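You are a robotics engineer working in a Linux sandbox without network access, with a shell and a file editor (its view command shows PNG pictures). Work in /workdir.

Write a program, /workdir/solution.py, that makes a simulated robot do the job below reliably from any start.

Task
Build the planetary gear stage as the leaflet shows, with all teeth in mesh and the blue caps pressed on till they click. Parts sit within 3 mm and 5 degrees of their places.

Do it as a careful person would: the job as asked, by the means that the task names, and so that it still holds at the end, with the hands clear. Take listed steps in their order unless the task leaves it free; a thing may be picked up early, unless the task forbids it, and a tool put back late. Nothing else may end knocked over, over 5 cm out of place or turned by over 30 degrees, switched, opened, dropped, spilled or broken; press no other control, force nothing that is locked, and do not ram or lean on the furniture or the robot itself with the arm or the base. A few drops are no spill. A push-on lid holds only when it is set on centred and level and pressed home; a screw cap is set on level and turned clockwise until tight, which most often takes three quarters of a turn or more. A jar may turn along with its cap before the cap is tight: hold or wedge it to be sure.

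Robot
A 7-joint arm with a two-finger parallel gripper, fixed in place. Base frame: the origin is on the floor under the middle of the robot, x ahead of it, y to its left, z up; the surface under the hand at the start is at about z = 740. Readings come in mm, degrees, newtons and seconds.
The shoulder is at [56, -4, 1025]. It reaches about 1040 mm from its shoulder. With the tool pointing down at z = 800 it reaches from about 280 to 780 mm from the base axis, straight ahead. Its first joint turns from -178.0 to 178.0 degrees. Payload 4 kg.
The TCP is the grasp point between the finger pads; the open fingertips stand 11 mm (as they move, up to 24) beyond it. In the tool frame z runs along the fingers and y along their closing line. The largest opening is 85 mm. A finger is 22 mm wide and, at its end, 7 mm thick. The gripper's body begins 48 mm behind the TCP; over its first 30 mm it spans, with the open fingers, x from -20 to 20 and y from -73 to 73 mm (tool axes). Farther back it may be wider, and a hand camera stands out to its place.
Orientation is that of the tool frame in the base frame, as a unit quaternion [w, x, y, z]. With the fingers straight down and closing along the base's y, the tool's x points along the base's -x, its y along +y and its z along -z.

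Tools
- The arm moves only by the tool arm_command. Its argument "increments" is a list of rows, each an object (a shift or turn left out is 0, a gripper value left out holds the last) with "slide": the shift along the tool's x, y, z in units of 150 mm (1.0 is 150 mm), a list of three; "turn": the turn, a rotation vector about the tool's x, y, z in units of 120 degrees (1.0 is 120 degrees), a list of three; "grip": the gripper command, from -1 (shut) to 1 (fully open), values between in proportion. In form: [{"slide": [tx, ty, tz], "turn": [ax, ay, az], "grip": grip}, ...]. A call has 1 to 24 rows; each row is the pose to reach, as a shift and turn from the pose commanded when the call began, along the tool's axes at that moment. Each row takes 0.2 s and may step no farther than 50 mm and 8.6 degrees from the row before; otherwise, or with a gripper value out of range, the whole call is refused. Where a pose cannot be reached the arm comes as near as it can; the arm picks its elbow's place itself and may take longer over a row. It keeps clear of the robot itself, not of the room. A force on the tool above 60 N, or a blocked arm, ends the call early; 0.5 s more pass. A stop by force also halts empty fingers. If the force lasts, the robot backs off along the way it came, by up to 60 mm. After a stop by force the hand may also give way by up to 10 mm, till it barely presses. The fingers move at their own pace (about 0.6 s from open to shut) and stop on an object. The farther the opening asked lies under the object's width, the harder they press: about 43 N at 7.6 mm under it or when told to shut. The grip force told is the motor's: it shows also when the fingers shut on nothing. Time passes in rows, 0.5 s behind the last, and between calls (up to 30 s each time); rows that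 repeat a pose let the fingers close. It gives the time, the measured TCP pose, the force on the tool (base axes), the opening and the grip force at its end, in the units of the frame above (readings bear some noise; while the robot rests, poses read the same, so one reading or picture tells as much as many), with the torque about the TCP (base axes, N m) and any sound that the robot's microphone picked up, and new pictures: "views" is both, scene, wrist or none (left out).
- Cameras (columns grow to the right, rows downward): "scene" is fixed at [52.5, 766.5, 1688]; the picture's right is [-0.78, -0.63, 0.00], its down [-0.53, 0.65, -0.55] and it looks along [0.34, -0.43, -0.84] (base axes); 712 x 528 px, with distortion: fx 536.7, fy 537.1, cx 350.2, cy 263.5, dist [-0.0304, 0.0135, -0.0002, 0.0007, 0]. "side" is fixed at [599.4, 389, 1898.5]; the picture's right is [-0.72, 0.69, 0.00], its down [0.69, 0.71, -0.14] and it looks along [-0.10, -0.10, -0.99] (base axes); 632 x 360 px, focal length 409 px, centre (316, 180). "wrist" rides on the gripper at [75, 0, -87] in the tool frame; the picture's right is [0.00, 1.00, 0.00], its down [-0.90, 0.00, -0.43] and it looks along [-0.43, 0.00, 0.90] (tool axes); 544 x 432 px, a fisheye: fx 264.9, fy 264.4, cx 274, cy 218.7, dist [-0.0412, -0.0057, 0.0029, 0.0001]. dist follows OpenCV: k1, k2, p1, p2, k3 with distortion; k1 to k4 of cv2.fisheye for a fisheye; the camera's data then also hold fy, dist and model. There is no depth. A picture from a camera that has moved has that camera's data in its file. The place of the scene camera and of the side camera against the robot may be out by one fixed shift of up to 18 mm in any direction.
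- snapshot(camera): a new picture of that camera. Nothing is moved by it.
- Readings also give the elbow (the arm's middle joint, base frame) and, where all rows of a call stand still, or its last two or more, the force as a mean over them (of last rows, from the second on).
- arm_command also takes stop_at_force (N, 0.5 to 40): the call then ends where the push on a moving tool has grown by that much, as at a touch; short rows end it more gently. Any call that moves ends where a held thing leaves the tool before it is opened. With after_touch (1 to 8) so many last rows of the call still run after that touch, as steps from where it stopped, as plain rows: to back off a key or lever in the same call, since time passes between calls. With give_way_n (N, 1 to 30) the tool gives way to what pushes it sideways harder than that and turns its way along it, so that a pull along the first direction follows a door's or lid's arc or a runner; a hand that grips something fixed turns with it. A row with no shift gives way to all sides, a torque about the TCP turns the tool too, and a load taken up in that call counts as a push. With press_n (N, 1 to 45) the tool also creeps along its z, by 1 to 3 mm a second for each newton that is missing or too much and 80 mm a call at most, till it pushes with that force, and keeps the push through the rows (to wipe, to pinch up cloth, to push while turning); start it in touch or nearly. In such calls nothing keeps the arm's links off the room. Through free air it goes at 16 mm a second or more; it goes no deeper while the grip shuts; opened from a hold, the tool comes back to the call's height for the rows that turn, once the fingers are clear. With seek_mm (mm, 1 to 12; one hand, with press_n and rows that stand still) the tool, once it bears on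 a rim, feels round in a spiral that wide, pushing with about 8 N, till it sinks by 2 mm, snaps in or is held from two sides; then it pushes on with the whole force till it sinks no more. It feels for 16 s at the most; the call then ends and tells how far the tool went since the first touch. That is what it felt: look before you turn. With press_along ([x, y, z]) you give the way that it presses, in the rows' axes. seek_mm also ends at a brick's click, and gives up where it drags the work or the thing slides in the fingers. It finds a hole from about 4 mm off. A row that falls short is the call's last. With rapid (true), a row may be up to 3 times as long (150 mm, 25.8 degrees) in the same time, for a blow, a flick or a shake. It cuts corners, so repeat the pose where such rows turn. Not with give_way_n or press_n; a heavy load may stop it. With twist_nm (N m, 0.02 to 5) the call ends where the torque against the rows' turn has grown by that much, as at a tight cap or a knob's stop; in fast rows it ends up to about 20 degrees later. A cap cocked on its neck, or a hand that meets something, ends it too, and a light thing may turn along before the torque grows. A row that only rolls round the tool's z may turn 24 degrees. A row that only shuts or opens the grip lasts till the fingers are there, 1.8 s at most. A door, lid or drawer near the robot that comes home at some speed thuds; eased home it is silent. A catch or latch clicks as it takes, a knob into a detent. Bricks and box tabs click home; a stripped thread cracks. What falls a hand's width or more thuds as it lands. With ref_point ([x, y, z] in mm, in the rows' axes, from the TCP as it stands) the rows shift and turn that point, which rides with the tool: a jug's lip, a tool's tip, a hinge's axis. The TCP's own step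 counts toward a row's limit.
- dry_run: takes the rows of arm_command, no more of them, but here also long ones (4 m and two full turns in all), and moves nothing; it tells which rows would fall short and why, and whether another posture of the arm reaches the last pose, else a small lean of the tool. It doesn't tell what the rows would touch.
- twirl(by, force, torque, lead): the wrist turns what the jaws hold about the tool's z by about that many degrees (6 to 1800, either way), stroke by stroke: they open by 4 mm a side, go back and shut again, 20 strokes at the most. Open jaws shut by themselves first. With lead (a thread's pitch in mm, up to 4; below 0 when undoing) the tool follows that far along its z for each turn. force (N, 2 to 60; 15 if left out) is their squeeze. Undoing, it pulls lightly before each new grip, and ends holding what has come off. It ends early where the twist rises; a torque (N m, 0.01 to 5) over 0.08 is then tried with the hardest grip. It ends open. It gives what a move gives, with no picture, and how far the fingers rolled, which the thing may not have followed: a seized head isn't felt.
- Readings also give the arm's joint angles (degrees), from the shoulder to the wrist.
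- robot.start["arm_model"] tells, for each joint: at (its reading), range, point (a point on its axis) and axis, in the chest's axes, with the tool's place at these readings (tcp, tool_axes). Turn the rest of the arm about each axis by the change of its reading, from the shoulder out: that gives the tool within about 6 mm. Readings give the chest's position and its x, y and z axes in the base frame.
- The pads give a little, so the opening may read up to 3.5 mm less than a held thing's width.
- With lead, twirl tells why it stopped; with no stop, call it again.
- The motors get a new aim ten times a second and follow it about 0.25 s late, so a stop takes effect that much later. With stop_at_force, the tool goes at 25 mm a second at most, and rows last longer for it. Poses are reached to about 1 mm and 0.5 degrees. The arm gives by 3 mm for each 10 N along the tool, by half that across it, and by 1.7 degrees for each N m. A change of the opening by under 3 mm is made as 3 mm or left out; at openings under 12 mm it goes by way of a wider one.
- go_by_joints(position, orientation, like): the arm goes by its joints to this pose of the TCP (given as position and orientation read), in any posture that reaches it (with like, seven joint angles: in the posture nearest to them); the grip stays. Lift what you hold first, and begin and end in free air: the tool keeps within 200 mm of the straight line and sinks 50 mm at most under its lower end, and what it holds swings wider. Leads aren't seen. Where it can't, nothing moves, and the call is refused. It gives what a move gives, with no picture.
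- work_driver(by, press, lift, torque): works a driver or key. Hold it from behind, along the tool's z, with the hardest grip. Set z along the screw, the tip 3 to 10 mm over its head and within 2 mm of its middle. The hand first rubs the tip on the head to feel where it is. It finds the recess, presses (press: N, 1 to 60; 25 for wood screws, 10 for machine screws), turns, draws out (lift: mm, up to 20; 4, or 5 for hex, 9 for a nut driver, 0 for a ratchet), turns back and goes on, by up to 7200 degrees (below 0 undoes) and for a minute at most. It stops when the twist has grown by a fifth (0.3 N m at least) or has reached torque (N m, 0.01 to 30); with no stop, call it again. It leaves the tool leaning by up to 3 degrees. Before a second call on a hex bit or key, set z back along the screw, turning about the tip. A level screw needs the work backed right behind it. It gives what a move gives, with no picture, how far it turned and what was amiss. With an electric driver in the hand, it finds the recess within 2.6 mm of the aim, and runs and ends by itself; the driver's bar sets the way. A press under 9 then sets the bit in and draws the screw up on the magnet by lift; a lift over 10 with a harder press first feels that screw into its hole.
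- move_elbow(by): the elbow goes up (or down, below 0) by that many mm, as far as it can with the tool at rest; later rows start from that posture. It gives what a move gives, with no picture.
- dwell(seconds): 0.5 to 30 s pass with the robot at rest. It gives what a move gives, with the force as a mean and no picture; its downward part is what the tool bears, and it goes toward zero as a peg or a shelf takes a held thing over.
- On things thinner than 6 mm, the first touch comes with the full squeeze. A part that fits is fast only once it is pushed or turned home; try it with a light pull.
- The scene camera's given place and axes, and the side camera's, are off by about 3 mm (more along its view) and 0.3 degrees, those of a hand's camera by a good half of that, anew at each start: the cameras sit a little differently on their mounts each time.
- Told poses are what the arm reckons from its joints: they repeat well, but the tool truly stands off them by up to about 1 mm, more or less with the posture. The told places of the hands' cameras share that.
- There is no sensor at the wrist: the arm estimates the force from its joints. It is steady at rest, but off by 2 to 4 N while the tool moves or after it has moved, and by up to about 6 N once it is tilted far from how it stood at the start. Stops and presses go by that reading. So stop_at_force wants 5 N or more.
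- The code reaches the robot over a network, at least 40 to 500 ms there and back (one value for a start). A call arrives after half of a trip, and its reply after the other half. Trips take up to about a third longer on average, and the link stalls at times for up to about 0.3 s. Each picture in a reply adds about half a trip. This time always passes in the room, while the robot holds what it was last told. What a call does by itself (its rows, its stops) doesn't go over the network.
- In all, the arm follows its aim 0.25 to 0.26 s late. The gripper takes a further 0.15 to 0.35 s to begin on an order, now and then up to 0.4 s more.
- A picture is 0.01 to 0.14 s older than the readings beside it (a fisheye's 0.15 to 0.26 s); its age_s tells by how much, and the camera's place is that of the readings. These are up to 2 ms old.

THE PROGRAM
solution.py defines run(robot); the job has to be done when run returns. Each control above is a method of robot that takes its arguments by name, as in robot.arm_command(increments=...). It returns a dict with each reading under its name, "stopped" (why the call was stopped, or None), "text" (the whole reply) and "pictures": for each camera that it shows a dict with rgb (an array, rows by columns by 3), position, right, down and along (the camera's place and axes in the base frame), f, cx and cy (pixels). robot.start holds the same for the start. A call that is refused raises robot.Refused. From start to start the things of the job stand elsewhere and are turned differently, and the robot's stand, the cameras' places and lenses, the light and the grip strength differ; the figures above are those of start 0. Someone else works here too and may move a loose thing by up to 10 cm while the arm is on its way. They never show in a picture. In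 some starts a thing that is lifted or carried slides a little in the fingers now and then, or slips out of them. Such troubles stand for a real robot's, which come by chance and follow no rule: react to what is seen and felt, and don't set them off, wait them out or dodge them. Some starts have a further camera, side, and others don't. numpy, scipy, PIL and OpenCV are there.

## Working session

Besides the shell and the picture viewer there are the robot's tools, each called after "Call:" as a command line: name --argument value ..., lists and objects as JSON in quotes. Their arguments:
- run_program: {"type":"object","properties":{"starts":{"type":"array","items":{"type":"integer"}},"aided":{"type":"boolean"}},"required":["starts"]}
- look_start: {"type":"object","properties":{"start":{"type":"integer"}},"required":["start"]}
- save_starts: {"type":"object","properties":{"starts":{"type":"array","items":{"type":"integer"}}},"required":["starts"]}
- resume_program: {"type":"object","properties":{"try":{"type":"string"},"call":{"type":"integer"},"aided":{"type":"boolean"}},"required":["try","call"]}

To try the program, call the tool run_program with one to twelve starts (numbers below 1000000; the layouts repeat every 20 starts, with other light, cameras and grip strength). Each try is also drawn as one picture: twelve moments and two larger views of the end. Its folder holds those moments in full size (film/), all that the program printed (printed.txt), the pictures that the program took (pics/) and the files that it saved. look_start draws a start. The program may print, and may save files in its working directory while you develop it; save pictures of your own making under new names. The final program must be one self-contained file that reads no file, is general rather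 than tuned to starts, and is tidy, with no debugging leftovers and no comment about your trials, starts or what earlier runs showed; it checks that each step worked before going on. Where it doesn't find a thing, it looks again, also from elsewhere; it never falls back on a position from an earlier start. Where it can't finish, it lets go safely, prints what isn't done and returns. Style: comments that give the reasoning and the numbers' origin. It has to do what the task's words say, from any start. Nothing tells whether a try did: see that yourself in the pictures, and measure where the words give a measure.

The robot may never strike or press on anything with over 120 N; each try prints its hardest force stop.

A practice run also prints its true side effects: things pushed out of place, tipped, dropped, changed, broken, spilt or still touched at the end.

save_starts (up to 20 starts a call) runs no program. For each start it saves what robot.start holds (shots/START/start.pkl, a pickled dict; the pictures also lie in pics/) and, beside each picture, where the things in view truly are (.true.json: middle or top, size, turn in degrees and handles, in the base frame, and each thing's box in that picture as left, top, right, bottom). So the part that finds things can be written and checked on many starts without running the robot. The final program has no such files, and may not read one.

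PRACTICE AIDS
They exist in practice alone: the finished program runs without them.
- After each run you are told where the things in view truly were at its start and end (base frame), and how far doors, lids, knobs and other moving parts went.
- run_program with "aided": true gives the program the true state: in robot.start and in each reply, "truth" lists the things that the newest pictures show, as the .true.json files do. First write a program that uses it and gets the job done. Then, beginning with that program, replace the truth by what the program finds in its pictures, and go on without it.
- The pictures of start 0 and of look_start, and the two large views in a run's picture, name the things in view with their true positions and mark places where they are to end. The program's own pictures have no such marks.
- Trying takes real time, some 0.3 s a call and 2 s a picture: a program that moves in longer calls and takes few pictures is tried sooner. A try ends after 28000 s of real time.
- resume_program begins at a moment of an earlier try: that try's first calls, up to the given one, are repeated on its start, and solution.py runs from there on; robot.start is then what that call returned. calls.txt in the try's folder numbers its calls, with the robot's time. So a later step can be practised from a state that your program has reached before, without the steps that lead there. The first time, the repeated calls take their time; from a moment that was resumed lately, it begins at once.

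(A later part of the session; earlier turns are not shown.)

```bash
cd /workdir; cat src/50_job.py src/90_dev.py dev.py
```

```text
class Grip:
    def __init__(self, width, tips, aside=0.0, spare=5.0):
        self.width, self.tips, self.aside, self.spare = width, tips, aside, spare


GRIPS = {"bearing": Grip(35, 6.5), "sun": Grip(15, 52), "bush": Grip(16, 14), "planet": Grip(26, 15.5),
         "ring": Grip(14, 5, aside=59), "plate": Grip(44, 8), "cap": Grip(18, 3.5),
         "hub": Grip(40, 6), "star": Grip(40, 4)}
RELAY_GRIPS = {**GRIPS, "bearing": Grip(35, 1.5), "planet": Grip(44, 2), "bush": Grip(16, 8), "cap": Grip(18, 1.5),
               "star": Grip(40, 1.5)}
TRAVEL_Z = BENCH_Z + 118


class Trouble(Exception):
    pass


def hand_points(opening):
    half, tip = opening / 2, tip_length(opening)
    slabs = [((-11, 11), (half, half + 9), tip), ((-20, 20), (half, half + 28), tip - 36),
             ((-20, 20), (0, min(half + 40, 73)), -48), ((55, 100), (0, 25), -70), ((-75, -40), (0, 40), -75),
             ((-75, 100), (0, 45), -120)]
    spread = lambda low, high: np.linspace(low, high, 2 + int((high - low) / 10))
    return np.array([(x, side * y, z) for xs, ys, z in slabs for x in spread(*xs) for y in spread(*ys)
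                     for side in (1, -1)])


def reachable(p, heading, lean):
    wrist = p - 309.5 * hand_axes(heading, lean)[:, 2]
    return np.linalg.norm(wrist - SHOULDER) < 724 and abs(wrap(heading - bearing_of(p))) <= 160


def grasp_point(pose, grip, heading, lean, side=1):
    R = hand_axes(heading, lean)
    tips = pose.p + UP * (grip.tips + 11 * abs(math.sin(math.radians(lean)))) + side * grip.aside * R[:, 1]
    return tips - tip_length(grip.width) * R[:, 2]


def raised(p, z):
    return np.array([p[0], p[1], z])


class Builder:
    def __init__(self, robot):
        self.arm, self.bench = Arm(robot), Bench()
        self.mount = Pose([0, 0, 0])
        self.stack, self.held, self.in_hand, self.grip = [], None, None, None

    def view(self):
        arm = self.arm
        return View(arm.reply["pictures"]["wrist"], Pose(arm.p, arm.R), arm.opening, self.mount)

    def survey(self):
        arm, bench = self.arm, self.bench
        arm.raise_elbow(polar(420, bearing_of(arm.p), 1000))
        stations = [(polar(distance, bearing, 955), bearing, lean)
                    for distance, lean in ((430, 8), (620, 14)) for bearing in range(-60, 121, 26)]
        views, stop = [], min(stations, key=lambda s: np.linalg.norm(s[0] - arm.p))
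        while stop:
            stations = [s for s in stations if s is not stop]
            arm.go(stop, look=True)
            views.append(self.view())
            bench.add(views[-1])
            over_mat = [s for s in stations if bench.mat_near(polar(range_of(s[0]) + 60, s[1], 0), 100) > 0.25]
            stop = min(over_mat, key=lambda s: np.linalg.norm(s[0] - arm.p), default=None)
        parts = detect(views)
        log("survey", len(views), " ".join(f"{p.kind}:{p.support:.2f}" for p in parts))
        bench.parts = [part for kind, count in COUNTS.items() for part in [p for p in parts if p.kind == kind][:count]]
        self.carrier = next(part for part in bench.parts if part.kind == "carrier")
        self.stack = [self.carrier]
        bench.map_obstacles(self.carrier)

    def calibrate(self):
        views, p = [], self.carrier.pose.p
        bearing = bearing_of(p)
        for z, turn in ((935, 0), (935, 130), (845, 130), (845, 0), (845, -130), (935, -130)):
            self.travel(raised(p, z), bearing + turn, 0, look=True)
            views.append(self.view())
            keep(views[-1], "calib", self.stack)
        self.carrier.pose = search(views[0], self.carrier, 6).pose
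        share = refine(views, self.stack, (5, 5, 1, 0, 0, 5), mount_doubt=(2, 2, 2, 0.3, 0.3, 0.3))
        self.mount = views[0].told.inverse() @ views[0].camera
        log("calib", share, self.mount.p, spin_of(self.mount.R), views[0].tool.local(views[0].camera.p),
            views[0].tool.R.T @ views[0].camera.R[:, 2], self.carrier.pose.p, self.carrier.pose.yaw)

    def body_points(self):
        points = hand_points(self.arm.opening)
        if self.held:
            rim = np.column_stack([circle(self.held.shape.radius)[::15], np.zeros(12)])
            points = np.vstack([points, self.in_hand.place(rim)])
        return points

    def travel(self, p, heading, lean, opening=None, look=False):
        """To a pose above everything on the bench; round the front of the leaflet where it is in the way."""
        arm, leaflet, points = self.arm, self.bench.leaflet, self.body_points()
        goal = (p, bearing_of(p) + wrap(heading - bearing_of(p)), lean)
        routes = [[goal]] + [[(arm.aim_p - back * leaflet.R[:, 0], arm.heading, arm.lean),
                              (p - back * leaflet.R[:, 0], *goal[1:]), goal] for back in (50, 100, 160)]
        room = lambda route: min(20, *(self.bench.leaflet_room(points @ R.T + q).min() for q, R in arm.path(route)))
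        reply = arm.go(*max(routes, key=room), opening=opening, look=look)
        if reply["stopped"] or np.linalg.norm(arm.p - p) > 3:
            log("TRAVEL", p, arm.p, reply["text"])

    def travel_height(self, R):
        return TRAVEL_Z - (self.body_points() @ R[2]).min()

    def rise(self, opening=None):
        arm = self.arm
        arm.go((raised(arm.aim_p, max(arm.aim_p[2], self.travel_height(arm.aim_R))), arm.heading, arm.lean), opening=opening)

    def lower(self, p, heading, lean, force, step=5.0, look=False):
        """Slowly along a straight line, stopping at a touch; tells whether there was one."""
        arm = self.arm
        arm.heading, arm.lean = heading, lean
        count = min(20, max(1, math.ceil(np.linalg.norm(p - arm.aim_p) / step)))
        poses = [(arm.aim_p + (p - arm.aim_p) * i / count, hand_axes(heading, lean)) for i in range(1, count + 1)]
        reply = arm.send(poses + poses[-1:] * (2 if look else 0), stop_at_force=force, **({"views": "wrist"} if look else {}))
        log("  lower", arm.p - p, np.array(reply["force"]), reply["stopped"], sound(reply))
        return reply["stopped"] is not None

    def fingers(self, opening):
        reply = self.arm.send([(self.arm.aim_p, self.arm.aim_R)], opening)
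        log("  fingers", opening, reply["gripper_width"], reply["gripper_force"], np.array(reply["force"]), sound(reply))

    def grasps(self, part, grip, leans, phase):
        """The ways to take a part that the arm reaches, as (room round the hand, heading, lean, side)."""
        points, bearing = hand_points(grip.width + 2 * grip.spare), bearing_of(part.pose.p)
        headings = bearing + np.arange(-150, 151, 10)
        if phase is not None:
            headings = part.pose.yaw + phase + np.arange(0, 359, part.shape.period)
        options = []
        for lean in leans:
            for heading in headings:
                for side in (1, -1) if grip.aside else (1,):
                    p, R = grasp_point(part.pose, grip, heading, lean, side), hand_axes(heading, lean)
                    if reachable(p, heading, lean) and reachable(p + UP * (TRAVEL_Z - BENCH_Z), heading, lean):
                        room = self.bench.room(points @ R.T + p, apart_from=part)
                        cost = -min(room, 12) + abs(wrap(heading - bearing)) / 60 + abs(lean) / 5
                        options.append((cost, room, bearing + wrap(heading - bearing), lean, side))
        return sorted(options)

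    def spot(self, part, views, reach, turn):
        view = views[-1]
        found = search(view, part, reach, turn)
        share = refine(views, [found], (3, 3, 0.8 * (len(views) > 1), 0, 0, 5))
        log("  see", part.kind, found.pose.p - part.pose.p, f"{wrap(found.pose.yaw - part.pose.yaw):.1f} {found.support:.2f} {share:.2f}")
        keep(view, "pick", [found])
        if found.support < 0.55:
            known = [p for p in self.bench.parts if p is not part]
            new = [p for p in detect([view], [part.kind]) if not any(overlap(p, other) for other in known)]
            if not new:
                raise Trouble(f"lost a {part.kind}")
            part.pose = new[0].pose
            log("  MOVED", part.pose.p)
            return False
        part.pose = found.pose
        return True

    def take(self, part, grip, leans, phase):
        arm = self.arm
        for _ in range(4):
            options = self.grasps(part, grip, leans, phase)
            if not options:
                return False
            _, room, heading, lean, side = options[0]
            log("take", part.kind, f"range {range_of(part.pose.p):.0f} room {room:.1f} heading {heading - bearing_of(part.pose.p):.0f} lean {lean}")
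            grasp = lambda: grasp_point(part.pose, grip, heading, lean, side)
            self.rise()
            R = hand_axes(heading, lean)
            above = raised(grasp(), self.travel_height(R))
            overhead = raised(above - R @ CAMERA_AT, above[2])
            if not reachable(overhead, heading, lean) or self.bench.room(self.body_points() @ R.T + overhead) < 10:
                overhead = above
            self.travel(overhead, heading, lean, opening=grip.width + 2 * grip.spare, look=True)
            yaw, views = part.pose.yaw, [self.view()]
            part.pose.p[2] = self.carrier.pose.p[2]
            if not self.spot(part, views, 5, 180):
                continue
            heading = arm.heading + (wrap(part.pose.yaw - yaw, part.shape.period) if phase is not None else 0)
            arm.go((raised(grasp(), above[2]), heading, lean),
                   (grasp() + UP * (part.shape.height - grip.tips + 8), heading, lean), look=True)
            views.append(self.view())
            if not self.spot(part, views, 2.5, 4):
                continue
            if self.lower(grasp(), heading, lean, 8):
                continue
            self.fingers(0)
            if abs(arm.opening + 1.5 - grip.width) > 3.5:
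                self.fingers(grip.width + 2 * grip.spare)
                continue
            self.held, self.grip = part, grip
            self.in_hand = Pose(arm.p, arm.R).inverse() @ part.pose
            log("  in hand", self.in_hand.p)
            self.in_hand.p[1] = -side * grip.aside
            self.bench.parts.remove(part)
            self.rise()
            return True
        raise Trouble(f"could not take a {part.kind}")

    def let_go(self, spare):
        arm, part = self.arm, self.held
        part.pose = upright(Pose(arm.p, arm.R).place(self.in_hand.p), (Pose(arm.p, arm.R) @ self.in_hand).yaw)
        self.fingers(self.grip.width + 2 * spare)
        self.held = None
        self.bench.parts.append(part)

    def carry_point(self, p, heading, lean):
        return p - hand_axes(heading, lean) @ self.in_hand.p

    def set_down(self):
        arm, part = self.arm, self.held
        turn, lean = arm.heading - bearing_of(arm.p), arm.lean
        points, best = self.body_points(), None
        for distance in range(420, 641, 20):
            for bearing in bearing_of(arm.p) + np.arange(-40, 41, 2.5):
                spot = polar(distance, bearing, BENCH_Z)
                room = self.bench.room(spot[None]) - part.shape.radius
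                if room > 15:
                    p = self.carry_point(spot, bearing + turn, lean)
                    room = min(room, 20 + self.bench.room(points @ hand_axes(bearing + turn, lean).T + p))
                    cost = -min(room, 45) + np.linalg.norm(p - arm.p) / 40
                    if best is None or cost < best[0]:
                        best = (cost, p, bearing + turn)
        _, p, heading = best
        log("set down", p, best[0])
        self.travel(raised(p, self.travel_height(hand_axes(heading, lean))), heading, lean)
        arm.go((p + UP * 12, arm.heading, lean), look=True)
        self.see_held(self.view())
        self.lower(p - UP * 3, arm.heading, lean, 6, step=2.5)
        self.let_go(5)
        part.pose.p[2] = BENCH_Z
        self.rise()

    def see_held(self, view):
        part, tool = self.held, view.tool
        part.pose = tool @ self.in_hand
        keep(view, "held", [part], self.stack)
        found = search(view, part, 2.5, 6)
        share = refine([view], [found], (2, 2, 0, 0, 0, 4))
        free = Part(part.kind, found.pose)
        refine([view], [free], (2, 2, 3, 4, 4, 4))
        log("  free", tool.local(free.pose.p) - self.in_hand.p, spin_of(free.pose.R @ part.pose.R.T) @ tool.R)
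        seen = tool.inverse() @ found.pose
        log("  held", seen.p - self.in_hand.p, f"{wrap(found.pose.yaw - part.pose.yaw):.1f} {found.support:.2f} {share:.2f}")
        part.pose = found.pose
        if found.support > 0.5:
            self.in_hand = seen
        return seen

    def see_stack(self, view):
        before = self.carrier.pose
        share = refine([view], self.stack, (2, 2, 0, 0, 0, 0.1), others=[self.held] if self.held else [])
        log("  stack", self.carrier.pose.p - before.p, f"{wrap(self.carrier.pose.yaw - before.yaw):.2f} {share:.2f}")

    def fitted(self, kind):
        return [part for part in self.stack if part.kind == kind]

    def pin_angle(self, pin):
        return self.carrier.pose.yaw + PIN_ANGLES[pin]

    def seat(self, kind, pin, height):
        """Where a part belongs now; for a gear also the turn at which its teeth fall into the gaps."""
        p, yaw = self.carrier.pose.p + UP * height, self.carrier.pose.yaw
        if pin is not None:
            p = p + PIN_CIRCLE * towards(self.pin_angle(pin))
        if kind == "planet":
            angle = self.pin_angle(pin)
            yaw = angle + 180 + 180 / 16 - wrap(self.fitted("sun")[0].pose.yaw - angle, 30) * 12 / 16
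        elif kind == "ring":
            angles = [self.pin_angle(k) + wrap(planet.pose.yaw - self.pin_angle(k), 22.5) * 16 / 44
                      for k, planet in enumerate(self.fitted("planet"))]
            log("  ring phases", wrap(np.array(angles) - angles[0], 360 / 44))
            yaw = angles[0] + np.mean(wrap(np.array(angles) - angles[0], 360 / 44))
        elif kind == "star":
            yaw = self.fitted("hub")[0].pose.yaw + 30
        return upright(p, yaw)

    def approaches(self, kind, pin, height, side=1):
        """Headings and leans in which the hand can bring a part to its seat, the best first."""
        seat, grip = self.seat(kind, pin, height), GRIPS[kind]
        if pin is not None:
            headings = self.pin_angle(pin) + np.array([0, 10, -10, 20, -20])
        elif kind == "star":
            headings = seat.yaw + 90 + np.arange(0, 360, 60)
        else:
            headings = self.carrier.pose.yaw + 45 + np.arange(0, 360, 90)
        options = []
        for lean in (0, 2, 4, 6):
            for k, heading in enumerate(headings):
                p = grasp_point(seat, grip, heading, lean, side)
                if reachable(p, heading, lean) and reachable(raised(p, p[2] - seat.p[2] + TRAVEL_Z), heading, lean):
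                    turn = wrap(heading - bearing_of(p))
                    options.append((lean + (k if pin is not None else abs(turn) / 90), bearing_of(p) + turn, lean))
        return [option[1:] for option in sorted(options)]

    def inspect(self):
        p, arm = self.carrier.pose.p, self.arm
        heading = bearing_of(p) + np.clip(wrap(arm.heading - bearing_of(p)), -70, 70)
        self.rise()
        self.travel(raised(p - CAMERA_AT[0] * towards(heading), self.travel_height(hand_axes(0))), heading, 0, look=True)
        view = self.view()
        new = self.stack.pop()
        before = self.carrier.pose
        share = refine([view], self.stack, (2, 2, 0, 0, 0, 0.15), others=[new])
        log("  stack", self.carrier.pose.p - before.p, f"{wrap(self.carrier.pose.yaw - before.yaw):.2f} {share:.2f}")
        new.pose = self.carrier.pose @ before.inverse() @ new.pose
        self.stack.append(new)
        for part in self.stack[1:]:
            if part is new or (part.kind in ("sun", "planet") and not self.fitted("plate")):
                found = search(view, part, 2 if part is new else 0.1, 180, self.stack)
                share = refine([view], [found], (1, 1, 0, 0, 0, 4), [p for p in self.stack if p is not part])
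                log("  inspect", part.kind, found.pose.p - part.pose.p, f"{wrap(found.pose.yaw - part.pose.yaw):.1f} {found.support:.2f} {share:.2f}")
                part.pose = upright(part.pose.p, found.pose.yaw)
        keep(view, "inspect", self.stack)

    def fit(self, kind, pin, height, entry):
        arm, grip = self.arm, GRIPS[kind]
        log("==", kind, pin, arm.reply["clock"])
        part = min((p for p in self.bench.parts if p.kind == kind and p not in self.stack),
                   key=lambda p: np.linalg.norm(p.pose.p - self.carrier.pose.p))
        heading, lean = self.approaches(kind, pin, height)[0]
        phase = heading - self.seat(kind, pin, height).yaw if kind in ("planet", "ring", "plate", "star") else None
        while not self.take(part, grip, [lean], phase):
            if not self.take(part, RELAY_GRIPS[kind], range(4, 41, 3), phase if kind == "star" else None):
                raise Trouble(f"a {kind} is out of reach")
            self.set_down()
        side = -1 if self.in_hand.p[1] > 20 else 1
        heading = next(h for h, l in self.approaches(kind, pin, height, side) if l == lean)

        def aim():
            seat, turned = self.seat(kind, pin, height), heading
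            if kind in ("planet", "ring", "plate", "star"):
                turned += wrap(seat.yaw - (Pose(seat.p, hand_axes(heading, lean)) @ self.in_hand).yaw, part.shape.period)
            return self.carry_point(seat.p, turned, lean), turned

        p, turned = aim()
        self.travel(raised(p, self.travel_height(hand_axes(turned, lean))), turned, lean)
        arm.go((p + UP * (entry - height + 9), turned, lean), look=True)
        view = self.view()
        seen = self.see_held(view)
        self.see_stack(view)
        p, turned = aim()
        arm.go((p + UP * (entry - height + 3), turned, lean))
        log("  above", arm.p - p, round(wrap(Pose(arm.p, arm.R).yaw - turned), 2), arm.reply["joint angles"])
        for attempt in range(3):
            self.lower(p - UP * 3, turned, lean, 10, step=3)
            if arm.p[2] - p[2] < 2.5:
                break
            reply = arm.send([(arm.aim_p, arm.aim_R)] * 6, press_n=25 if kind == "cap" else 14, seek_mm=3, views="wrist")
            log("  SEEK", arm.p - p, reply["stopped"], sound(reply))
            keep(self.view(), "seek", [part], self.stack)
            if arm.p[2] - p[2] < 2.5:
                break
        reply = arm.send([(arm.aim_p, arm.aim_R)] * 5, press_n=32 if kind == 'cap' else 20, views="wrist")
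        log("  press", arm.p - p, np.array(reply["force"]), sound(reply))
        part.pose = self.seat(kind, pin, height)
        keep(self.view(), "seated", [part], self.stack)
        self.let_go(2 if kind == 'ring' else 3)
        part.pose = upright(self.seat(kind, pin, height).p, part.pose.yaw)
        self.stack.append(part)
        self.inspect()


STEPS = [("bearing", None, 14, 20), ("sun", None, 14, 25), *[("bush", k, 20, 66) for k in range(4)],
         *[("planet", k, 26, 66) for k in range(4)], ("ring", None, 26, 66), ("plate", None, 51, 89),
         *[("cap", k, 57, 66) for k in range(4)], ("bearing", None, 63, 89), ("hub", None, 74, 89),
         ("star", None, 91, 103)]


def build(robot):
    builder = Builder(robot)
    builder.survey()
    builder.calibrate()
    for step in STEPS[:LIMIT]:
        builder.fit(*step)


import pickle, re, traceback
np.set_printoptions(precision=2, suppress=True, linewidth=200)
KEPT = []
LOG = open('log.txt', 'w')
LIMIT = 19
def log(*a):
    print(*[round(x, 2) if isinstance(x, float) else x for x in a], file=LOG, flush=True)
def sound(reply):
    return [f"{k}={v}" for k, v in reply.items() if "sound" in k or "hear" in k] or re.findall(r"[^\n]*(?:click|thud|sound|crack)[^\n]*", reply["text"]) or ""
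def keep(view, tag, parts, others=()):
    f = lambda L: [(p.kind, p.pose.p.copy(), p.pose.R.copy()) for p in L]
    KEPT.append(dict(tag=tag, png=cv2.imencode(".png", view.rgb.astype(np.uint8))[1], told=(view.told.p, view.told.R), camera=(view.camera.p, view.camera.R),
                     tool=(view.tool.p, view.tool.R), opening=view.opening, focus=view.focus, middle=view.middle, lens=view.lens, parts=f(parts), others=f(others)))
def run(robot):
    try:
        build(robot)
    except Exception:
        print(traceback.format_exc())
    pickle.dump(KEPT, open("kept.pkl", "wb"))
import glob, pickle, json, sys, time, os
def log(*a): print(*[round(x,2) if isinstance(x,float) else x for x in a])
def keep(*a,**k): pass
def trace(*a): pass
for f in sorted(glob.glob('/workdir/src/[0-%s]*.py'%os.environ.get('UPTO','8'))):
    exec(compile(open(f).read(),f,'exec'))
np.set_printoptions(precision=2,suppress=True,linewidth=200)
NAMES={'planet carrier':'carrier','sealed bearing':'bearing','sun gear':'sun','bronze planet bush':'bush','planet gear':'planet','ring gear':'ring','carrier plate':'plate','coupling hub':'hub','red coupling star':'star','blue pin cap':'cap'}
def draw(v,parts,others=(),centre=None,half=None,size=300,gain=1.2,dots=True):
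    sh,pose=parts[0].shape,parts[0].pose
    X=pose.place(np.array([0,0,sh.height/2])) if centre is None else np.array(centre,float)
    half=half or max(sh.radius*1.25,sh.height*0.55); uv=v.project(X); s=half*265/np.linalg.norm(X-v.camera.p); k=2*s/size
    im=cv2.warpAffine(np.ascontiguousarray(v.rgb[...,::-1]),np.array([[k,0,uv[0]-s],[0,k,uv[1]-s]]),(size,size),flags=cv2.INTER_CUBIC|cv2.WARP_INVERSE_MAP)
    im=np.clip(im*gain,0,255).astype(np.uint8)
    for it in parts if dots else []:
        o=Outline(v,it,[*parts,*others])
        if len(o.points)<2: continue
        gap,tr=o.misfit(1.0)
        for q,g,t in zip((o.pixels-(uv-s))/k,gap,tr):
            cv2.circle(im,(int(round(q[0]*8)),int(round(q[1]*8))),9,(0,255,0) if t>0.3 and abs(g)<0.8 else (0,0,255),-1,cv2.LINE_AA,3)
    return im
def sheet(name,ims,n):
    ims=list(ims); ims+=[ims[0]*0]*(-len(ims)%n)
    cv2.imwrite(name,np.vstack([np.hstack(ims[k:k+n]) for k in range(0,len(ims),n)]))
def load(run):
    out=[]
    for k in pickle.load(open(glob.glob(f'/workdir/runs/{run}/kept.pkl')[0],'rb')):
        pic=dict(rgb=cv2.imdecode(k['png'],1),f=k['focus'][0],fy=k['focus'][1],cx=k['middle'][0],cy=k['middle'][1],dist=k['lens'])
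        tool=Pose(*k['tool'])
        v=View(pic,tool,k['opening'],tool.inverse()@Pose(*k['camera']))
        v.tag=k['tag']; v.parts=[Part(a,Pose(b,c)) for a,b,c in k['parts']]; v.others=[Part(a,Pose(b,c)) for a,b,c in k['others']]; v.extra=k.get('extra')
        out.append(v)
    return out
```

```bash
cd /workdir; ls runs | tail -80 | tr '\n' ' '; ls shots | tr '\n' ' '; ls data probes; cat lg.py; cat o3.py; cat probes/lean.py; nproc; free -g
```

```text
002_start0 003_start0 004_start0 005_start7 006_start0 007_start0 007_start1 007_start13 007_start15 007_start2 007_start5 007_start6 007_start7 008_start14 008_start4 008_start8 009_start10 009_start11 009_start15 009_start17 009_start18 009_start2 010_start11 010_start14 010_start16 010_start17 010_start4 010_start8 011_start0 011_start1 011_start11 011_start2 011_start3 011_start31 011_start5 011_start6 012_start11 012_start23 012_start26 012_start3 012_start6 013_start6 014_start11 0 1 10 11 12 13 14 15 16 17 18 19 2 3 4 5 6 7 8 9 data:
s0.pkl
s1.pkl
s13.pkl
s15.pkl
s2.pkl
s5.pkl
s6.pkl
s7.pkl

probes:
carry.py
lean.py
import sys,re
t=open(sys.argv[1]).read()
t=t.replace("stopped in row","@").replace("the force on the tool changed by as much as was asked; the commanded pose now lies on the row's line, as far along as the tool got","touch").replace("; the commanded pose is now the measured one","").replace(" None","")
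t=re.sub(r' +',' ',t).replace('[ ','[').replace(' ]',']')
keep=sys.argv[2] if len(sys.argv)>2 else '.'
out=''
for l in t.split('\n'):
    if l.startswith('=='): out+='\n'+l[3:]
    elif re.search(keep,l): out+=' |'+l.rstrip()
print(out)
from dev import *
ims=[]
for r in ('008_start4','008_start14'):
    V=load(r)
    for i,v in enumerate(V):
        if v.tag=='held' and v.parts[0].kind=='bush':
            c=v.tool.place(np.array([0,0,30.]))
            print(r,i,V[i+1].tag,spin_of(v.tool.R@hand_axes(v.tool.yaw).T),v.opening)
            ims+=[draw(v,v.parts,centre=c,half=36,size=400,dots=False),draw(V[i+1],v.parts,centre=V[i+1].tool.place(np.array([0,0,30.])),half=36,size=400,dots=False)]
sheet('v/a.png',ims,4)

def build(robot):
    b = Builder(robot); arm = b.arm
    cam = robot.start["pictures"]["scene"]
    b.survey()
    spot = max((polar(d, a, 740) for d in range(480, 601, 20) for a in range(-60, 120, 3)), key=lambda s: b.bench.room(s[None] - 200 * UP)); bb = bearing_of(spot)
    log(spot, b.bench.room(spot[None]))
    arm.go((raised(spot, 900), bb, 0), opening=18)
    for turn in (-90, 90):
      for lean in (0, 30, 45, 55, 65, -30, -40, -50) if turn < 0 else (45, -45):
        r = arm.go((raised(spot, 870), bb + turn, lean))
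        if r["stopped"] or np.linalg.norm(arm.p - raised(spot, 870)) > 3: log("short", lean, arm.p, r["stopped"]); continue
        arm.go((raised(spot, 830), bb + turn, lean))
        poses = [(raised(spot, z), hand_axes(bb + turn, lean)) for z in np.linspace(826, 742, 22)]
        r = arm.send(poses, stop_at_force=6, views="scene")
        tip = arm.p + tip_length(18) * arm.R[:, 2]
        log("lean", turn, lean, "tcp", round(arm.p[2] - 740, 1), "corner", round(tip[2] - 740 - 11 * abs(math.sin(math.radians(lean))), 1), r["force"], r["wrist_torque"], r["joint angles"], (r["stopped"] or "")[:30])
        arm.go((raised(spot, 870), bb + turn, lean))
      arm.go((raised(spot, 900), bb, 0))
    arm.go((polar(420, 40, 1100), 40, 0))
    along = np.array(cam["along"]); p = np.array(cam["position"]) + 480 * along
    y = -along; z = np.cross(y, [0, 0, 1.0]); z /= np.linalg.norm(z)
    for sgn in (1, -1):
        R = np.stack([np.cross(y, sgn * z), y, sgn * z], 1); qx, qy, qz, qw = Rotation.from_matrix(R).as_quat()
        try:
            arm.read(robot.go_by_joints(position=(p + 60 * sgn * z).tolist(), orientation=[qw, qx, qy, qz]))
            pic = robot.snapshot(camera="scene")["pictures"]["scene"]
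            pickle.dump((pic, arm.p, arm.R), open(f"profile{sgn}.pkl", "wb")); log("profile", sgn)
        except robot.Refused as e:
            log(e)
2
               total        used        free      shared  buff/cache   available
Mem:               3           0           3           0           0           3
Swap:              0           0           0
```

View /workdir/start0/pics/000_scene.png

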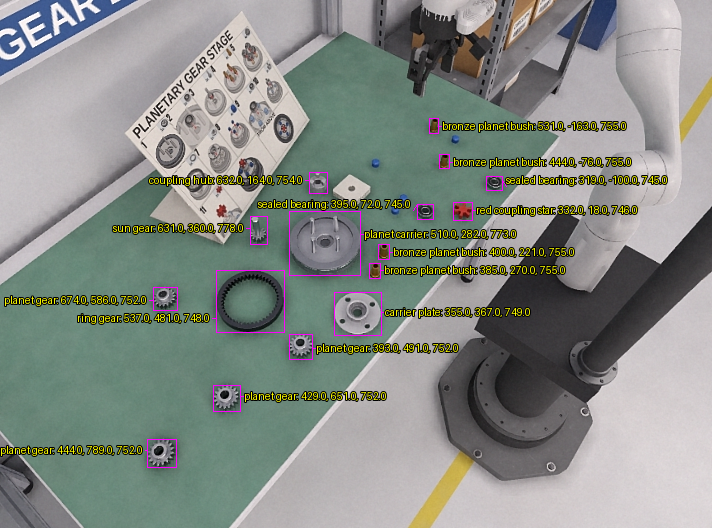

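```bash
cd /workdir; ls runs/010_start11 runs/010_start11/pics | head -40; sed -n 1,120p runs/010_start4/log.txt
```

```text
runs/010_start11:
calls.txt
film
film.png
kept.pkl
log.txt
pics
printed.txt
solution.py

runs/010_start11/pics:
000_scene.json
000_scene.png
000_side.json
000_side.png
000_wrist.json
000_wrist.png
003_wrist.json
003_wrist.png
004_wrist.json
004_wrist.png
005_wrist.json
005_wrist.png
007_wrist.json
007_wrist.png
008_wrist.json
008_wrist.png
010_wrist.json
010_wrist.png
011_wrist.json
011_wrist.png
013_wrist.json
013_wrist.png
014_wrist.json
014_wrist.png
016_wrist.json
016_wrist.png
017_wrist.json
017_wrist.png
019_wrist.json
survey 10 bearing:0.98 plate:0.95 bush:0.94 star:0.94 planet:0.93 bush:0.93 planet:0.93 carrier:0.93 cap:0.92 bush:0.91 hub:0.90 cap:0.90 planet:0.90 planet:0.90 cap:0.89 bush:0.88 sun:0.86 cap:0.82 bearing:0.79 ring:0.76
calib 0.89 [ 0.21 -2.27  0.17] [0.13 0.22 0.08] [ 75.78  -0.04 -86.2 ] [-0.43  0.    0.9 ] [442.01 369.1  740.3 ] -36.95
== bearing None 92.8
take bearing range 386 room 32.8 heading 0 lean 0
  see bearing [ 4.07  0.13 -0.  ] -0.0 0.99 1.00
  see bearing [-0.21  0.31 -0.33] -0.0 0.94 0.96
  lower [-0.01 -0.09 -0.4 ] [-0.9  1.7 -0.2] None 
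  fingers 0 34.9 33.7 [-0.9  1.7  0. ] 
  in hand [-0.2  -0.14 29.52]
  free [ 0.28  0.39 -0.1 ] [-0.16 -0.18 -0.04]
  held [ 0.26  0.36 -0.  ] 0.0 0.84 0.82
  stack [0.24 0.59 0.  ] 0.01 0.78
  above [0.05 0.26 8.78] 0.1 [50.9, 46.3, 11.9, 87.1, -11.6, 48.1, -26.5]
  lower [-0.55 -0.04  2.58] [-3.6 -0.8  6.2] None 
  press [-0.55 -0.04 -0.52] [-6.9 -4.  18.7] 
  fingers 41 40.7 0.0 [0.5 1.  1.1] 
  stack [-0.02 -0.44 -0.  ] 0.05 0.91
  inspect bearing [ 0.26  0.14 -0.  ] 0.0 0.85 0.88
== sun None 120.8
take sun range 697 room 57.0 heading 0 lean 4
  see sun [ 3.03  0.35 -0.  ] 1.5 0.97 0.92
  see sun [ 0.07  0.14 -1.32] 0.0 0.96 0.94
  lower [ 0.19 -0.42  0.11] [-0.2  0.9  0.1] None 
  fingers 0 14.4 33.4 [-0.2  1.4  1.1] 
  in hand [-3.51 -0.21 76.76]
set down [685.84 124.73 816.82] -41.67
  free [-0.14  0.23 -1.76] [ 0.29 -0.33 -0.41]
  held [-0.96  0.44 -0.07] 0.7 0.91 0.88
  lower [0.86 0.37 1.88] [-0.2  1.8  1.7] None 
  fingers 25 24.8 0.0 [1.2 1.2 0.3] 
take sun range 640 room 57.7 heading 0 lean 0
  see sun [ 0.96 -0.04 -0.  ] -1.5 0.98 0.96
  see sun [-0.05  0.26 -0.2 ] 0.1 0.97 0.92
  lower [ 0.24 -0.38 -0.7 ] [0.1 0.3 1.3] None 
  fingers 0 14.4 34.1 [-0.4  1.1  1.8] 
  in hand [-0.43  0.07 75.4 ]
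  free [ 0.17  0.55 -1.71] [ 0.35 -0.95  0.17]
  held [-0.21  0.84  0.  ] 0.4 0.72 0.75
  stack [-0.65  0.03  0.  ] -0.00 0.84
  above [ 0.41  0.38 13.8 ] -0.08 [51.6, 41.9, 13.0, 84.9, -10.4, 54.5, -27.8]
  lower [ 0.31 -0.02  3.3 ] [-0.9 -0.5  1.1] stopped in row 6: the force on the tool changed by as much as was asked; the commanded pose now lies on the row's line, as far along as the tool got 
  press [0.51 0.48 0.2 ] [-5.  -4.4 18.7] 
  fingers 21 20.5 0.1 [ 0.6 -0.1  0.7] 
  stack [ 0.44  0.07 -0.  ] 0.06 0.84
  inspect sun [ 0.48  0.15 -0.  ] -0.7 0.72 0.87
== bush 0 169.6
take bush range 670 room 35.0 heading 0 lean 0
  see bush [ 3.12  1.88 -0.  ] 0.0 0.92 0.48
  see bush [ 0.09 -0.19  0.28] 0.0 0.99 0.72
  lower [-0.48  0.14 -0.08] [-0.9  1.5  1.1] None 
  fingers 0 15.5 33.3 [-1.5  2.2  0.8] 
  in hand [ 0.25  0.1  38.12]
  free [ 2.31  0.68 -0.88] [0.35 1.6  0.01]
  held [ 0.79  0.87 -0.01] -0.0 0.86 0.79
  stack [-0.17  0.11  0.  ] -0.01 0.84
  above [-0.24  0.39 48.68] 0.22 [52.0, 42.9, 20.4, 83.6, -16.9, 56.7, -63.8]
  lower [0.16 0.29 3.08] [1.2 1.1 7.3] None 
  press [ 0.16  0.29 -0.02] [-2.  -1.6 19.6] 
  fingers 22 21.6 0.1 [-1.4  2.7  0.6] 
  stack [ 0.52 -0.42 -0.  ] 0.02 0.80
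  inspect sun [ 0.42  0.13 -0.  ] -0.2 0.78 0.87
  inspect bush [-0.24 -0.25 -0.  ] 0.0 0.69 0.61
== bush 1 199.1
take bush range 572 room 20.5 heading 0 lean 0
  see bush [ 2.34 -0.05 -0.  ] 0.0 0.87 0.48
  see bush [ 0.18 -0.15 -0.11] 0.0 0.99 0.72
  lower [0.05 0.1  0.21] [-1.   0.9  2.4] None 
  fingers 0 15.8 33.9 [-0.5  0.6  3.4] 
  in hand [-0.11 -0.   38.51]
  free [ 1.3   0.08 -0.93] [-0.67  1.37  0.01]
  held [-0.2  -0.31 -0.  ] -0.0 0.85 0.83
  stack [-0.53  0.25  0.  ] 0.02 0.83
  above [-0.34  0.   48.39] 0.22 [43.8, 45.2, -1.4, 76.5, 1.5, 58.3, 7.8]
  lower [0.26 0.5  2.99] [-0.1 -1.2  5.3] None 
  press [ 0.46  0.5  -0.11] [-4.1 -4.8 18.6] 
  fingers 22 21.6 0.1 [ 1.2 -0.7 -0.4] 
  stack [-0.03 -0.29 -0.  ] -0.03 0.78
  inspect sun [ 0.42  0.2  -0.  ] 0.1 0.77 0.89
  inspect bush [ 0.04  0.5  -0.  ] 0.0 0.63 0.59
== bush 2 227.6
take bush range 618 room 28.3 heading 0 lean 0
  see bush [ 2.62  0.58 -0.  ] 0.0 0.88 0.49
  see bush [ 0.28 -0.52  0.17] 0.0 0.99 0.71
  lower [ 0.22 -0.2   1.03] [-0.2  1.7  1.6] None 
  fingers 0 15.8 33.5 [0.6 1.3 1.3] 
  in hand [-0.   -0.12 38.93]
  free [ 2.82 -1.07 -0.94] [0.01 0.77 0.01]
  held [ 1.76 -1.07 -0.  ] -0.0 0.91 0.93
  stack [0.06 0.26 0.  ] -0.01 0.83
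  above [ 0.3   0.42 49.27] -0.25 [34.7, 43.1, -22.2, 84.7, 18.3, 55.8, 81.1]
  lower [-0.    0.42  3.07] [0.5 2.9 3.4] stopped in row 18: the force on the tool changed by as much as was asked; the commanded pose now lies on the row's line, as far along as the tool got 
  press [ 0.1   0.62 -0.03] [-3.3 -1.8 21. ] 
  fingers 22 21.6 0.1 [0.5 2.7 0.5] 
  stack [ 0.27  0.33 -0.  ] 0.07 0.75
  inspect sun [ 0.31  0.13 -0.  ] 0.1 0.79 0.88
  inspect bush [-0.33  0.01 -0.  ] -0.0 0.58 0.59
== bush 3 259.1
take bush range 607 room 28.3 heading 0 lean 0
  see bush [ 2.08 -2.24 -0.  ] 0.0 0.86 0.46
  see bush [-0.12 -0.19  0.37] 0.0 0.99 0.71
  lower [ 0.29  0.31 -0.07] [-1.   1.6  0.1] None 
  fingers 0 15.5 34.0 [-0.9  2.1  0.4] 
  in hand [-0.47 -0.83 38.13]
  free [ 3.13  0.05 -0.02] [ 1.62  1.37 -0.  ]
  held [ 2.43  0.92 -0.  ] -0.0 0.67 0.78
  stack [-0.17 -0.64 -0.  ] -0.01 0.81
  above [-0.05 -0.45 48.97] 0.26 [66.7, 41.8, 38.8, 93.2, -30.5, 56.0, -124.1]
  lower [-0.05 -0.15  3.17] [-2.3 -0.3  7.3] None 
  press [ 0.05 -0.05  0.17] [-5.2 -2.8 19.6] 
  fingers 22 21.6 0.2 [-1.3  1.3  0.5] 
  stack [ 0.11  0.13 -0.  ] -0.04 0.76
  inspect sun [ 0.41  0.14 -0.  ] 0.0 0.78 0.89
  inspect bush [-0.59 -0.59  0.  ] 0.0 0.48 0.53
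== planet 0 294.1
take planet range 505 room 28.3 heading 9 lean 0
  see planet [ 3.08  2.02 -0.  ] 1.4 0.96 0.95
  see planet [-0.18 -0.03  0.27] 0.1 0.93 0.93
  lower [ 0.1  -0.79 -0.49] [0.8 1.  2.1] None 
  fingers 0 25.9 33.9 [-1.  -0.2  1.5] 
  in hand [ 0.27  0.43 39.53]
```

```bash
cd /workdir; sed -n 120,330p runs/010_start4/log.txt | cut -c1-150 | grep -v "see \|fingers\|stack\|inspect sun\|inspect planet"
```

```text
  in hand [ 0.27  0.43 39.53]
  free [ 2.04  1.54 -1.14] [-0.42  0.62  0.1 ]
  held [0.99 1.35 0.01] -0.2 0.54 0.61
  above [-0.5   0.03 43.36] 0.21 [51.7, 42.7, 19.5, 83.3, -15.5, 56.8, -65.0]
  lower [0.2  0.33 3.06] [ 0.3 -0.3  4.1] None 
  press [ 0.3   0.33 -0.04] [-3.2 -3.3 18. ] 
== planet 1 326.9
take planet range 629 room 38.9 heading -10 lean 0
  lower [-0.58 -0.48  0.14] [0.7 1.2 0.9] None 
  in hand [ 0.48 -0.2  39.87]
  free [ 0.61  0.24 -0.73] [-1.3   0.74 -1.26]
  held [-0.21 -0.25  0.  ] 0.7 0.62 0.67
  above [-0.47 -0.28 43.03] -0.06 [42.1, 45.1, -4.3, 76.5, 3.4, 58.5, 5.7]
  lower [-0.07 -0.08  2.43] [-1.5  0.2  5.6] None 
  press [ 0.33  0.42 -0.77] [-4.2 -3.7 19. ] 
== planet 2 357.4
take planet range 548 room 30.3 heading 6 lean 0
  lower [-0.34 -0.27  0.95] [-0.4  2.5  0.7] None 
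  in hand [-0.2   0.73 40.77]
  free [ 2.47 -1.57 -0.61] [0.66 0.51 0.25]
  held [ 1.85 -1.34 -0.  ] -0.1 0.72 0.71
  above [-0.27  0.38 42.43] -0.09 [31.1, 44.5, -28.9, 84.5, 23.7, 57.2, 77.1]
  lower [0.33 0.58 3.03] [-1.1 -1.6  6.2] None 
  press [ 0.43  0.78 -0.17] [-3.4 -4.8 18.2] 
== planet 3 387.8
take planet range 645 room 92.2 heading -8 lean 0
  lower [0.51 0.36 0.35] [-0.7  1.1 -1. ] None 
  in hand [-0.77 -0.62 39.68]
  free [ 3.79  0.5  -0.94] [0.95 0.74 1.12]
  held [ 2.86  0.83 -0.  ] -0.9 0.51 0.63
  above [ 0.12  0.49 43.13] 0.03 [61.5, 39.7, 29.3, 92.6, -22.7, 53.7, -130.5]
  lower [-0.08 -0.01  2.93] [-0.2  0.   4.3] None 
  press [ 0.02 -0.01 -0.17] [-3.3 -3.  17.8] 
== ring None 424.5
  ring phases [ 0.   -0.44 -0.32  0.23]
  ring phases [ 0.   -0.44 -0.32  0.23]
take ring range 633 room 50.7 heading -2 lean 0
  lower [ 0.63  0.13 -0.89] [ 0.5  1.5 -0.4] None 
  in hand [ -0.58 -59.39  28.61]
  ring phases [ 0.   -0.44 -0.32  0.23]
  ring phases [ 0.   -0.44 -0.32  0.23]
  free [-0.42  1.02  1.73] [-1.51 -0.37 -0.41]
  held [-0.23  1.65  0.01] -1.0 0.47 0.26
  ring phases [ 0.   -0.44 -0.32  0.23]
  above [ 0.48  0.91 43.19] -0.11 [38.0, 38.6, -0.6, 92.3, 0.4, 49.1, -31.1]
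  lower [0.88 0.71 2.79] [-2.2 -0.7  3.2] None 
  press [ 0.98  0.81 -0.21] [-5.  -2.9 15.4] 
  ring phases [ 0.   -0.44 -0.32  0.23]
  ring phases [ 0.   -0.44 -0.32  0.23]
  inspect ring [ 0.17 -0.35  0.  ] 0.3 0.43 0.42
== plate None 458.2
take plate range 476 room 54.1 heading -1 lean 0
  lower [-0.12  0.18 -0.26] [-0.7  2.   1.7] None 
  in hand [ 0.56  0.56 29.83]
  free [-0.17  0.71 -0.19] [-0.28 -0.3   0.04]
  held [-0.25  0.73 -0.  ] -0.1 0.79 0.74
  above [ 0.26  0.43 40.67] -0.04 [43.4, 40.1, -1.0, 83.9, 0.8, 55.9, -36.6]
  lower [0.46 0.13 1.97] [-0.7  0.3  2. ] None 
  press [ 0.56  0.13 -1.23] [-5.1 -4.3 18.5] 
  inspect plate [-0.03  0.33 -0.  ] 1.7 0.74 0.73
== cap 0 489.9
take cap range 468 room 24.7 heading 0 lean 0
  lower [-0.21  0.09  1.19] [-0.1  1.7  2.6] None 
  in hand [ 0.13  0.24 28.56]
  free [0.62 1.81 1.01] [-1.62 -1.26  0.01]
  held [1.37 1.63 0.  ] -0.0 0.35 0.56
  above [ 0.32  0.07 12.04] 0.05 [46.1, 42.9, 10.2, 83.7, -8.5, 54.2, -70.3]
  lower [-0.28  1.17  4.24] [-1.2  4.1  6.4] None 
  press [-0.18  1.07 -2.86] [-9.  -4.1 28.9] ['heard=snap']
  inspect cap [-0.18  0.02 -0.  ] -0.0 0.90 0.81
== cap 1 520.0
take cap range 470 room 60.2 heading 0 lean 0
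  lower [-0.28 -0.24 -0.45] [1.1 0.8 1.9] None 
  in hand [-0.07  0.09 27.32]
  free [ 0.49 -0.64 -0.39] [ 1.17 -1.29 -0.03]
  held [ 0.36 -0.43  0.  ] 0.0 0.27 0.55
  above [-0.41  0.18 11.58] -0.19 [38.7, 46.7, -10.8, 76.7, 9.2, 57.4, 1.7]
  lower [ 0.29 -0.72  3.68] [-1.7 -0.2  6. ] None 
  press [ 0.89 -0.12 -3.52] [-4.4 -6.3 27.4] ['heard=snap']
  inspect cap [-0.21 -0.32 -0.  ] -0.0 0.89 0.80
== cap 2 548.8
take cap range 670 room 74.8 heading 0 lean 0
  lower [-0.07 -0.39 -0.07] [ 1.   2.1 -0.3] None 
  in hand [ 0.09 -0.33 27.6 ]
  free [ 0.7  -1.61 -0.47] [ 2.25 -1.28 -0.  ]
  held [ 0.6  -1.22 -0.  ] -0.0 0.37 0.58
  above [-0.46  0.34 10.4 ] 0.08 [31.1, 45.6, -29.2, 85.7, 25.3, 55.3, 75.6]
  lower [1.44 0.34 2.5 ] [1.5 2.1 5.6] None 
  press [ 1.74  0.44 -3.8 ] [-1.9 -4.7 30.2] ['heard=snap']
  inspect cap [ 0.08 -0.35 -0.  ] -0.0 0.88 0.79
== cap 3 579.4
take cap range 771 room 118.5 heading 0 lean 13
  lower [-0.22  0.44 -0.83] [2.3 0.8 0.4] None 
  in hand [-0.86  0.45 27.52]
set down [688.76  86.23 767.  ] -40.53
  free [-0.79  0.65  0.49] [-0.45 -1.35 -0.12]
  held [-0.23  0.59 -0.05] 0.0 0.52 0.72
  lower [0.74 0.27 3.  ] [-0.5  1.7  4.9] None 
take cap range 641 room 95.5 heading 0 lean 0
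  lower [ 0.1  -0.09 -0.84] [-1.9 -0.5  2.2] None 
  in hand [-0.02 -0.14 27.03]
  free [ 1.79  0.88 -0.02] [-0.95 -1.08  0.02]
  held [1.89 0.68 0.01] -0.0 0.35 0.50
  above [-0.58 -1.11 11.17] 0.22 [60.5, 40.5, 27.9, 93.9, -22.8, 51.6, -130.6]
  lower [-0.88 -0.61 11.07] [-1.2 -0.4  3.4] stopped in row 5: the force on the tool changed by as much as was asked; the commanded pose now lies on t
  SEEK [ 0.82  1.69 -0.83] stopped in row 6: it sank and bears again, or is held from two sides; the commanded pose is now the measured one ['heard=sn
  press [ 0.92  1.49 -1.03] [-9.7 -6.9 31.7] 
  inspect cap [ 0.08 -0.06 -0.  ] 0.0 0.84 0.75
== bearing None 637.3
take bearing range 396 room 31.8 heading 0 lean 0
  lower [-0.36 -0.51 -0.01] [-0.2  1.6  1.3] None 
  in hand [ 0.41 -0.04 29.71]
  free [-0.36  0.43  0.75] [-0.08 -0.65 -0.05]
  held [0.26 0.41 0.  ] 0.0 0.98 0.95
  above [ 0.37  0.56 28.78] 0.18 [44.0, 40.2, -0.2, 83.5, 0.4, 56.3, -36.0]
  lower [-0.13  0.66  2.08] [-1.7 -0.8  6. ] None 
  press [-0.03  0.66 -1.02] [-5.  -3.9 19.6] 
  inspect bearing [ 0.15  0.47 -0.  ] 0.0 0.84 0.72
== hub None 667.2
take hub range 756 room 23.0 heading 0 lean 10
  lower [ 0.17 -0.03  0.01] [0.9 1.9 1.6] None 
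  in hand [-2.08  0.26 30.94]
```

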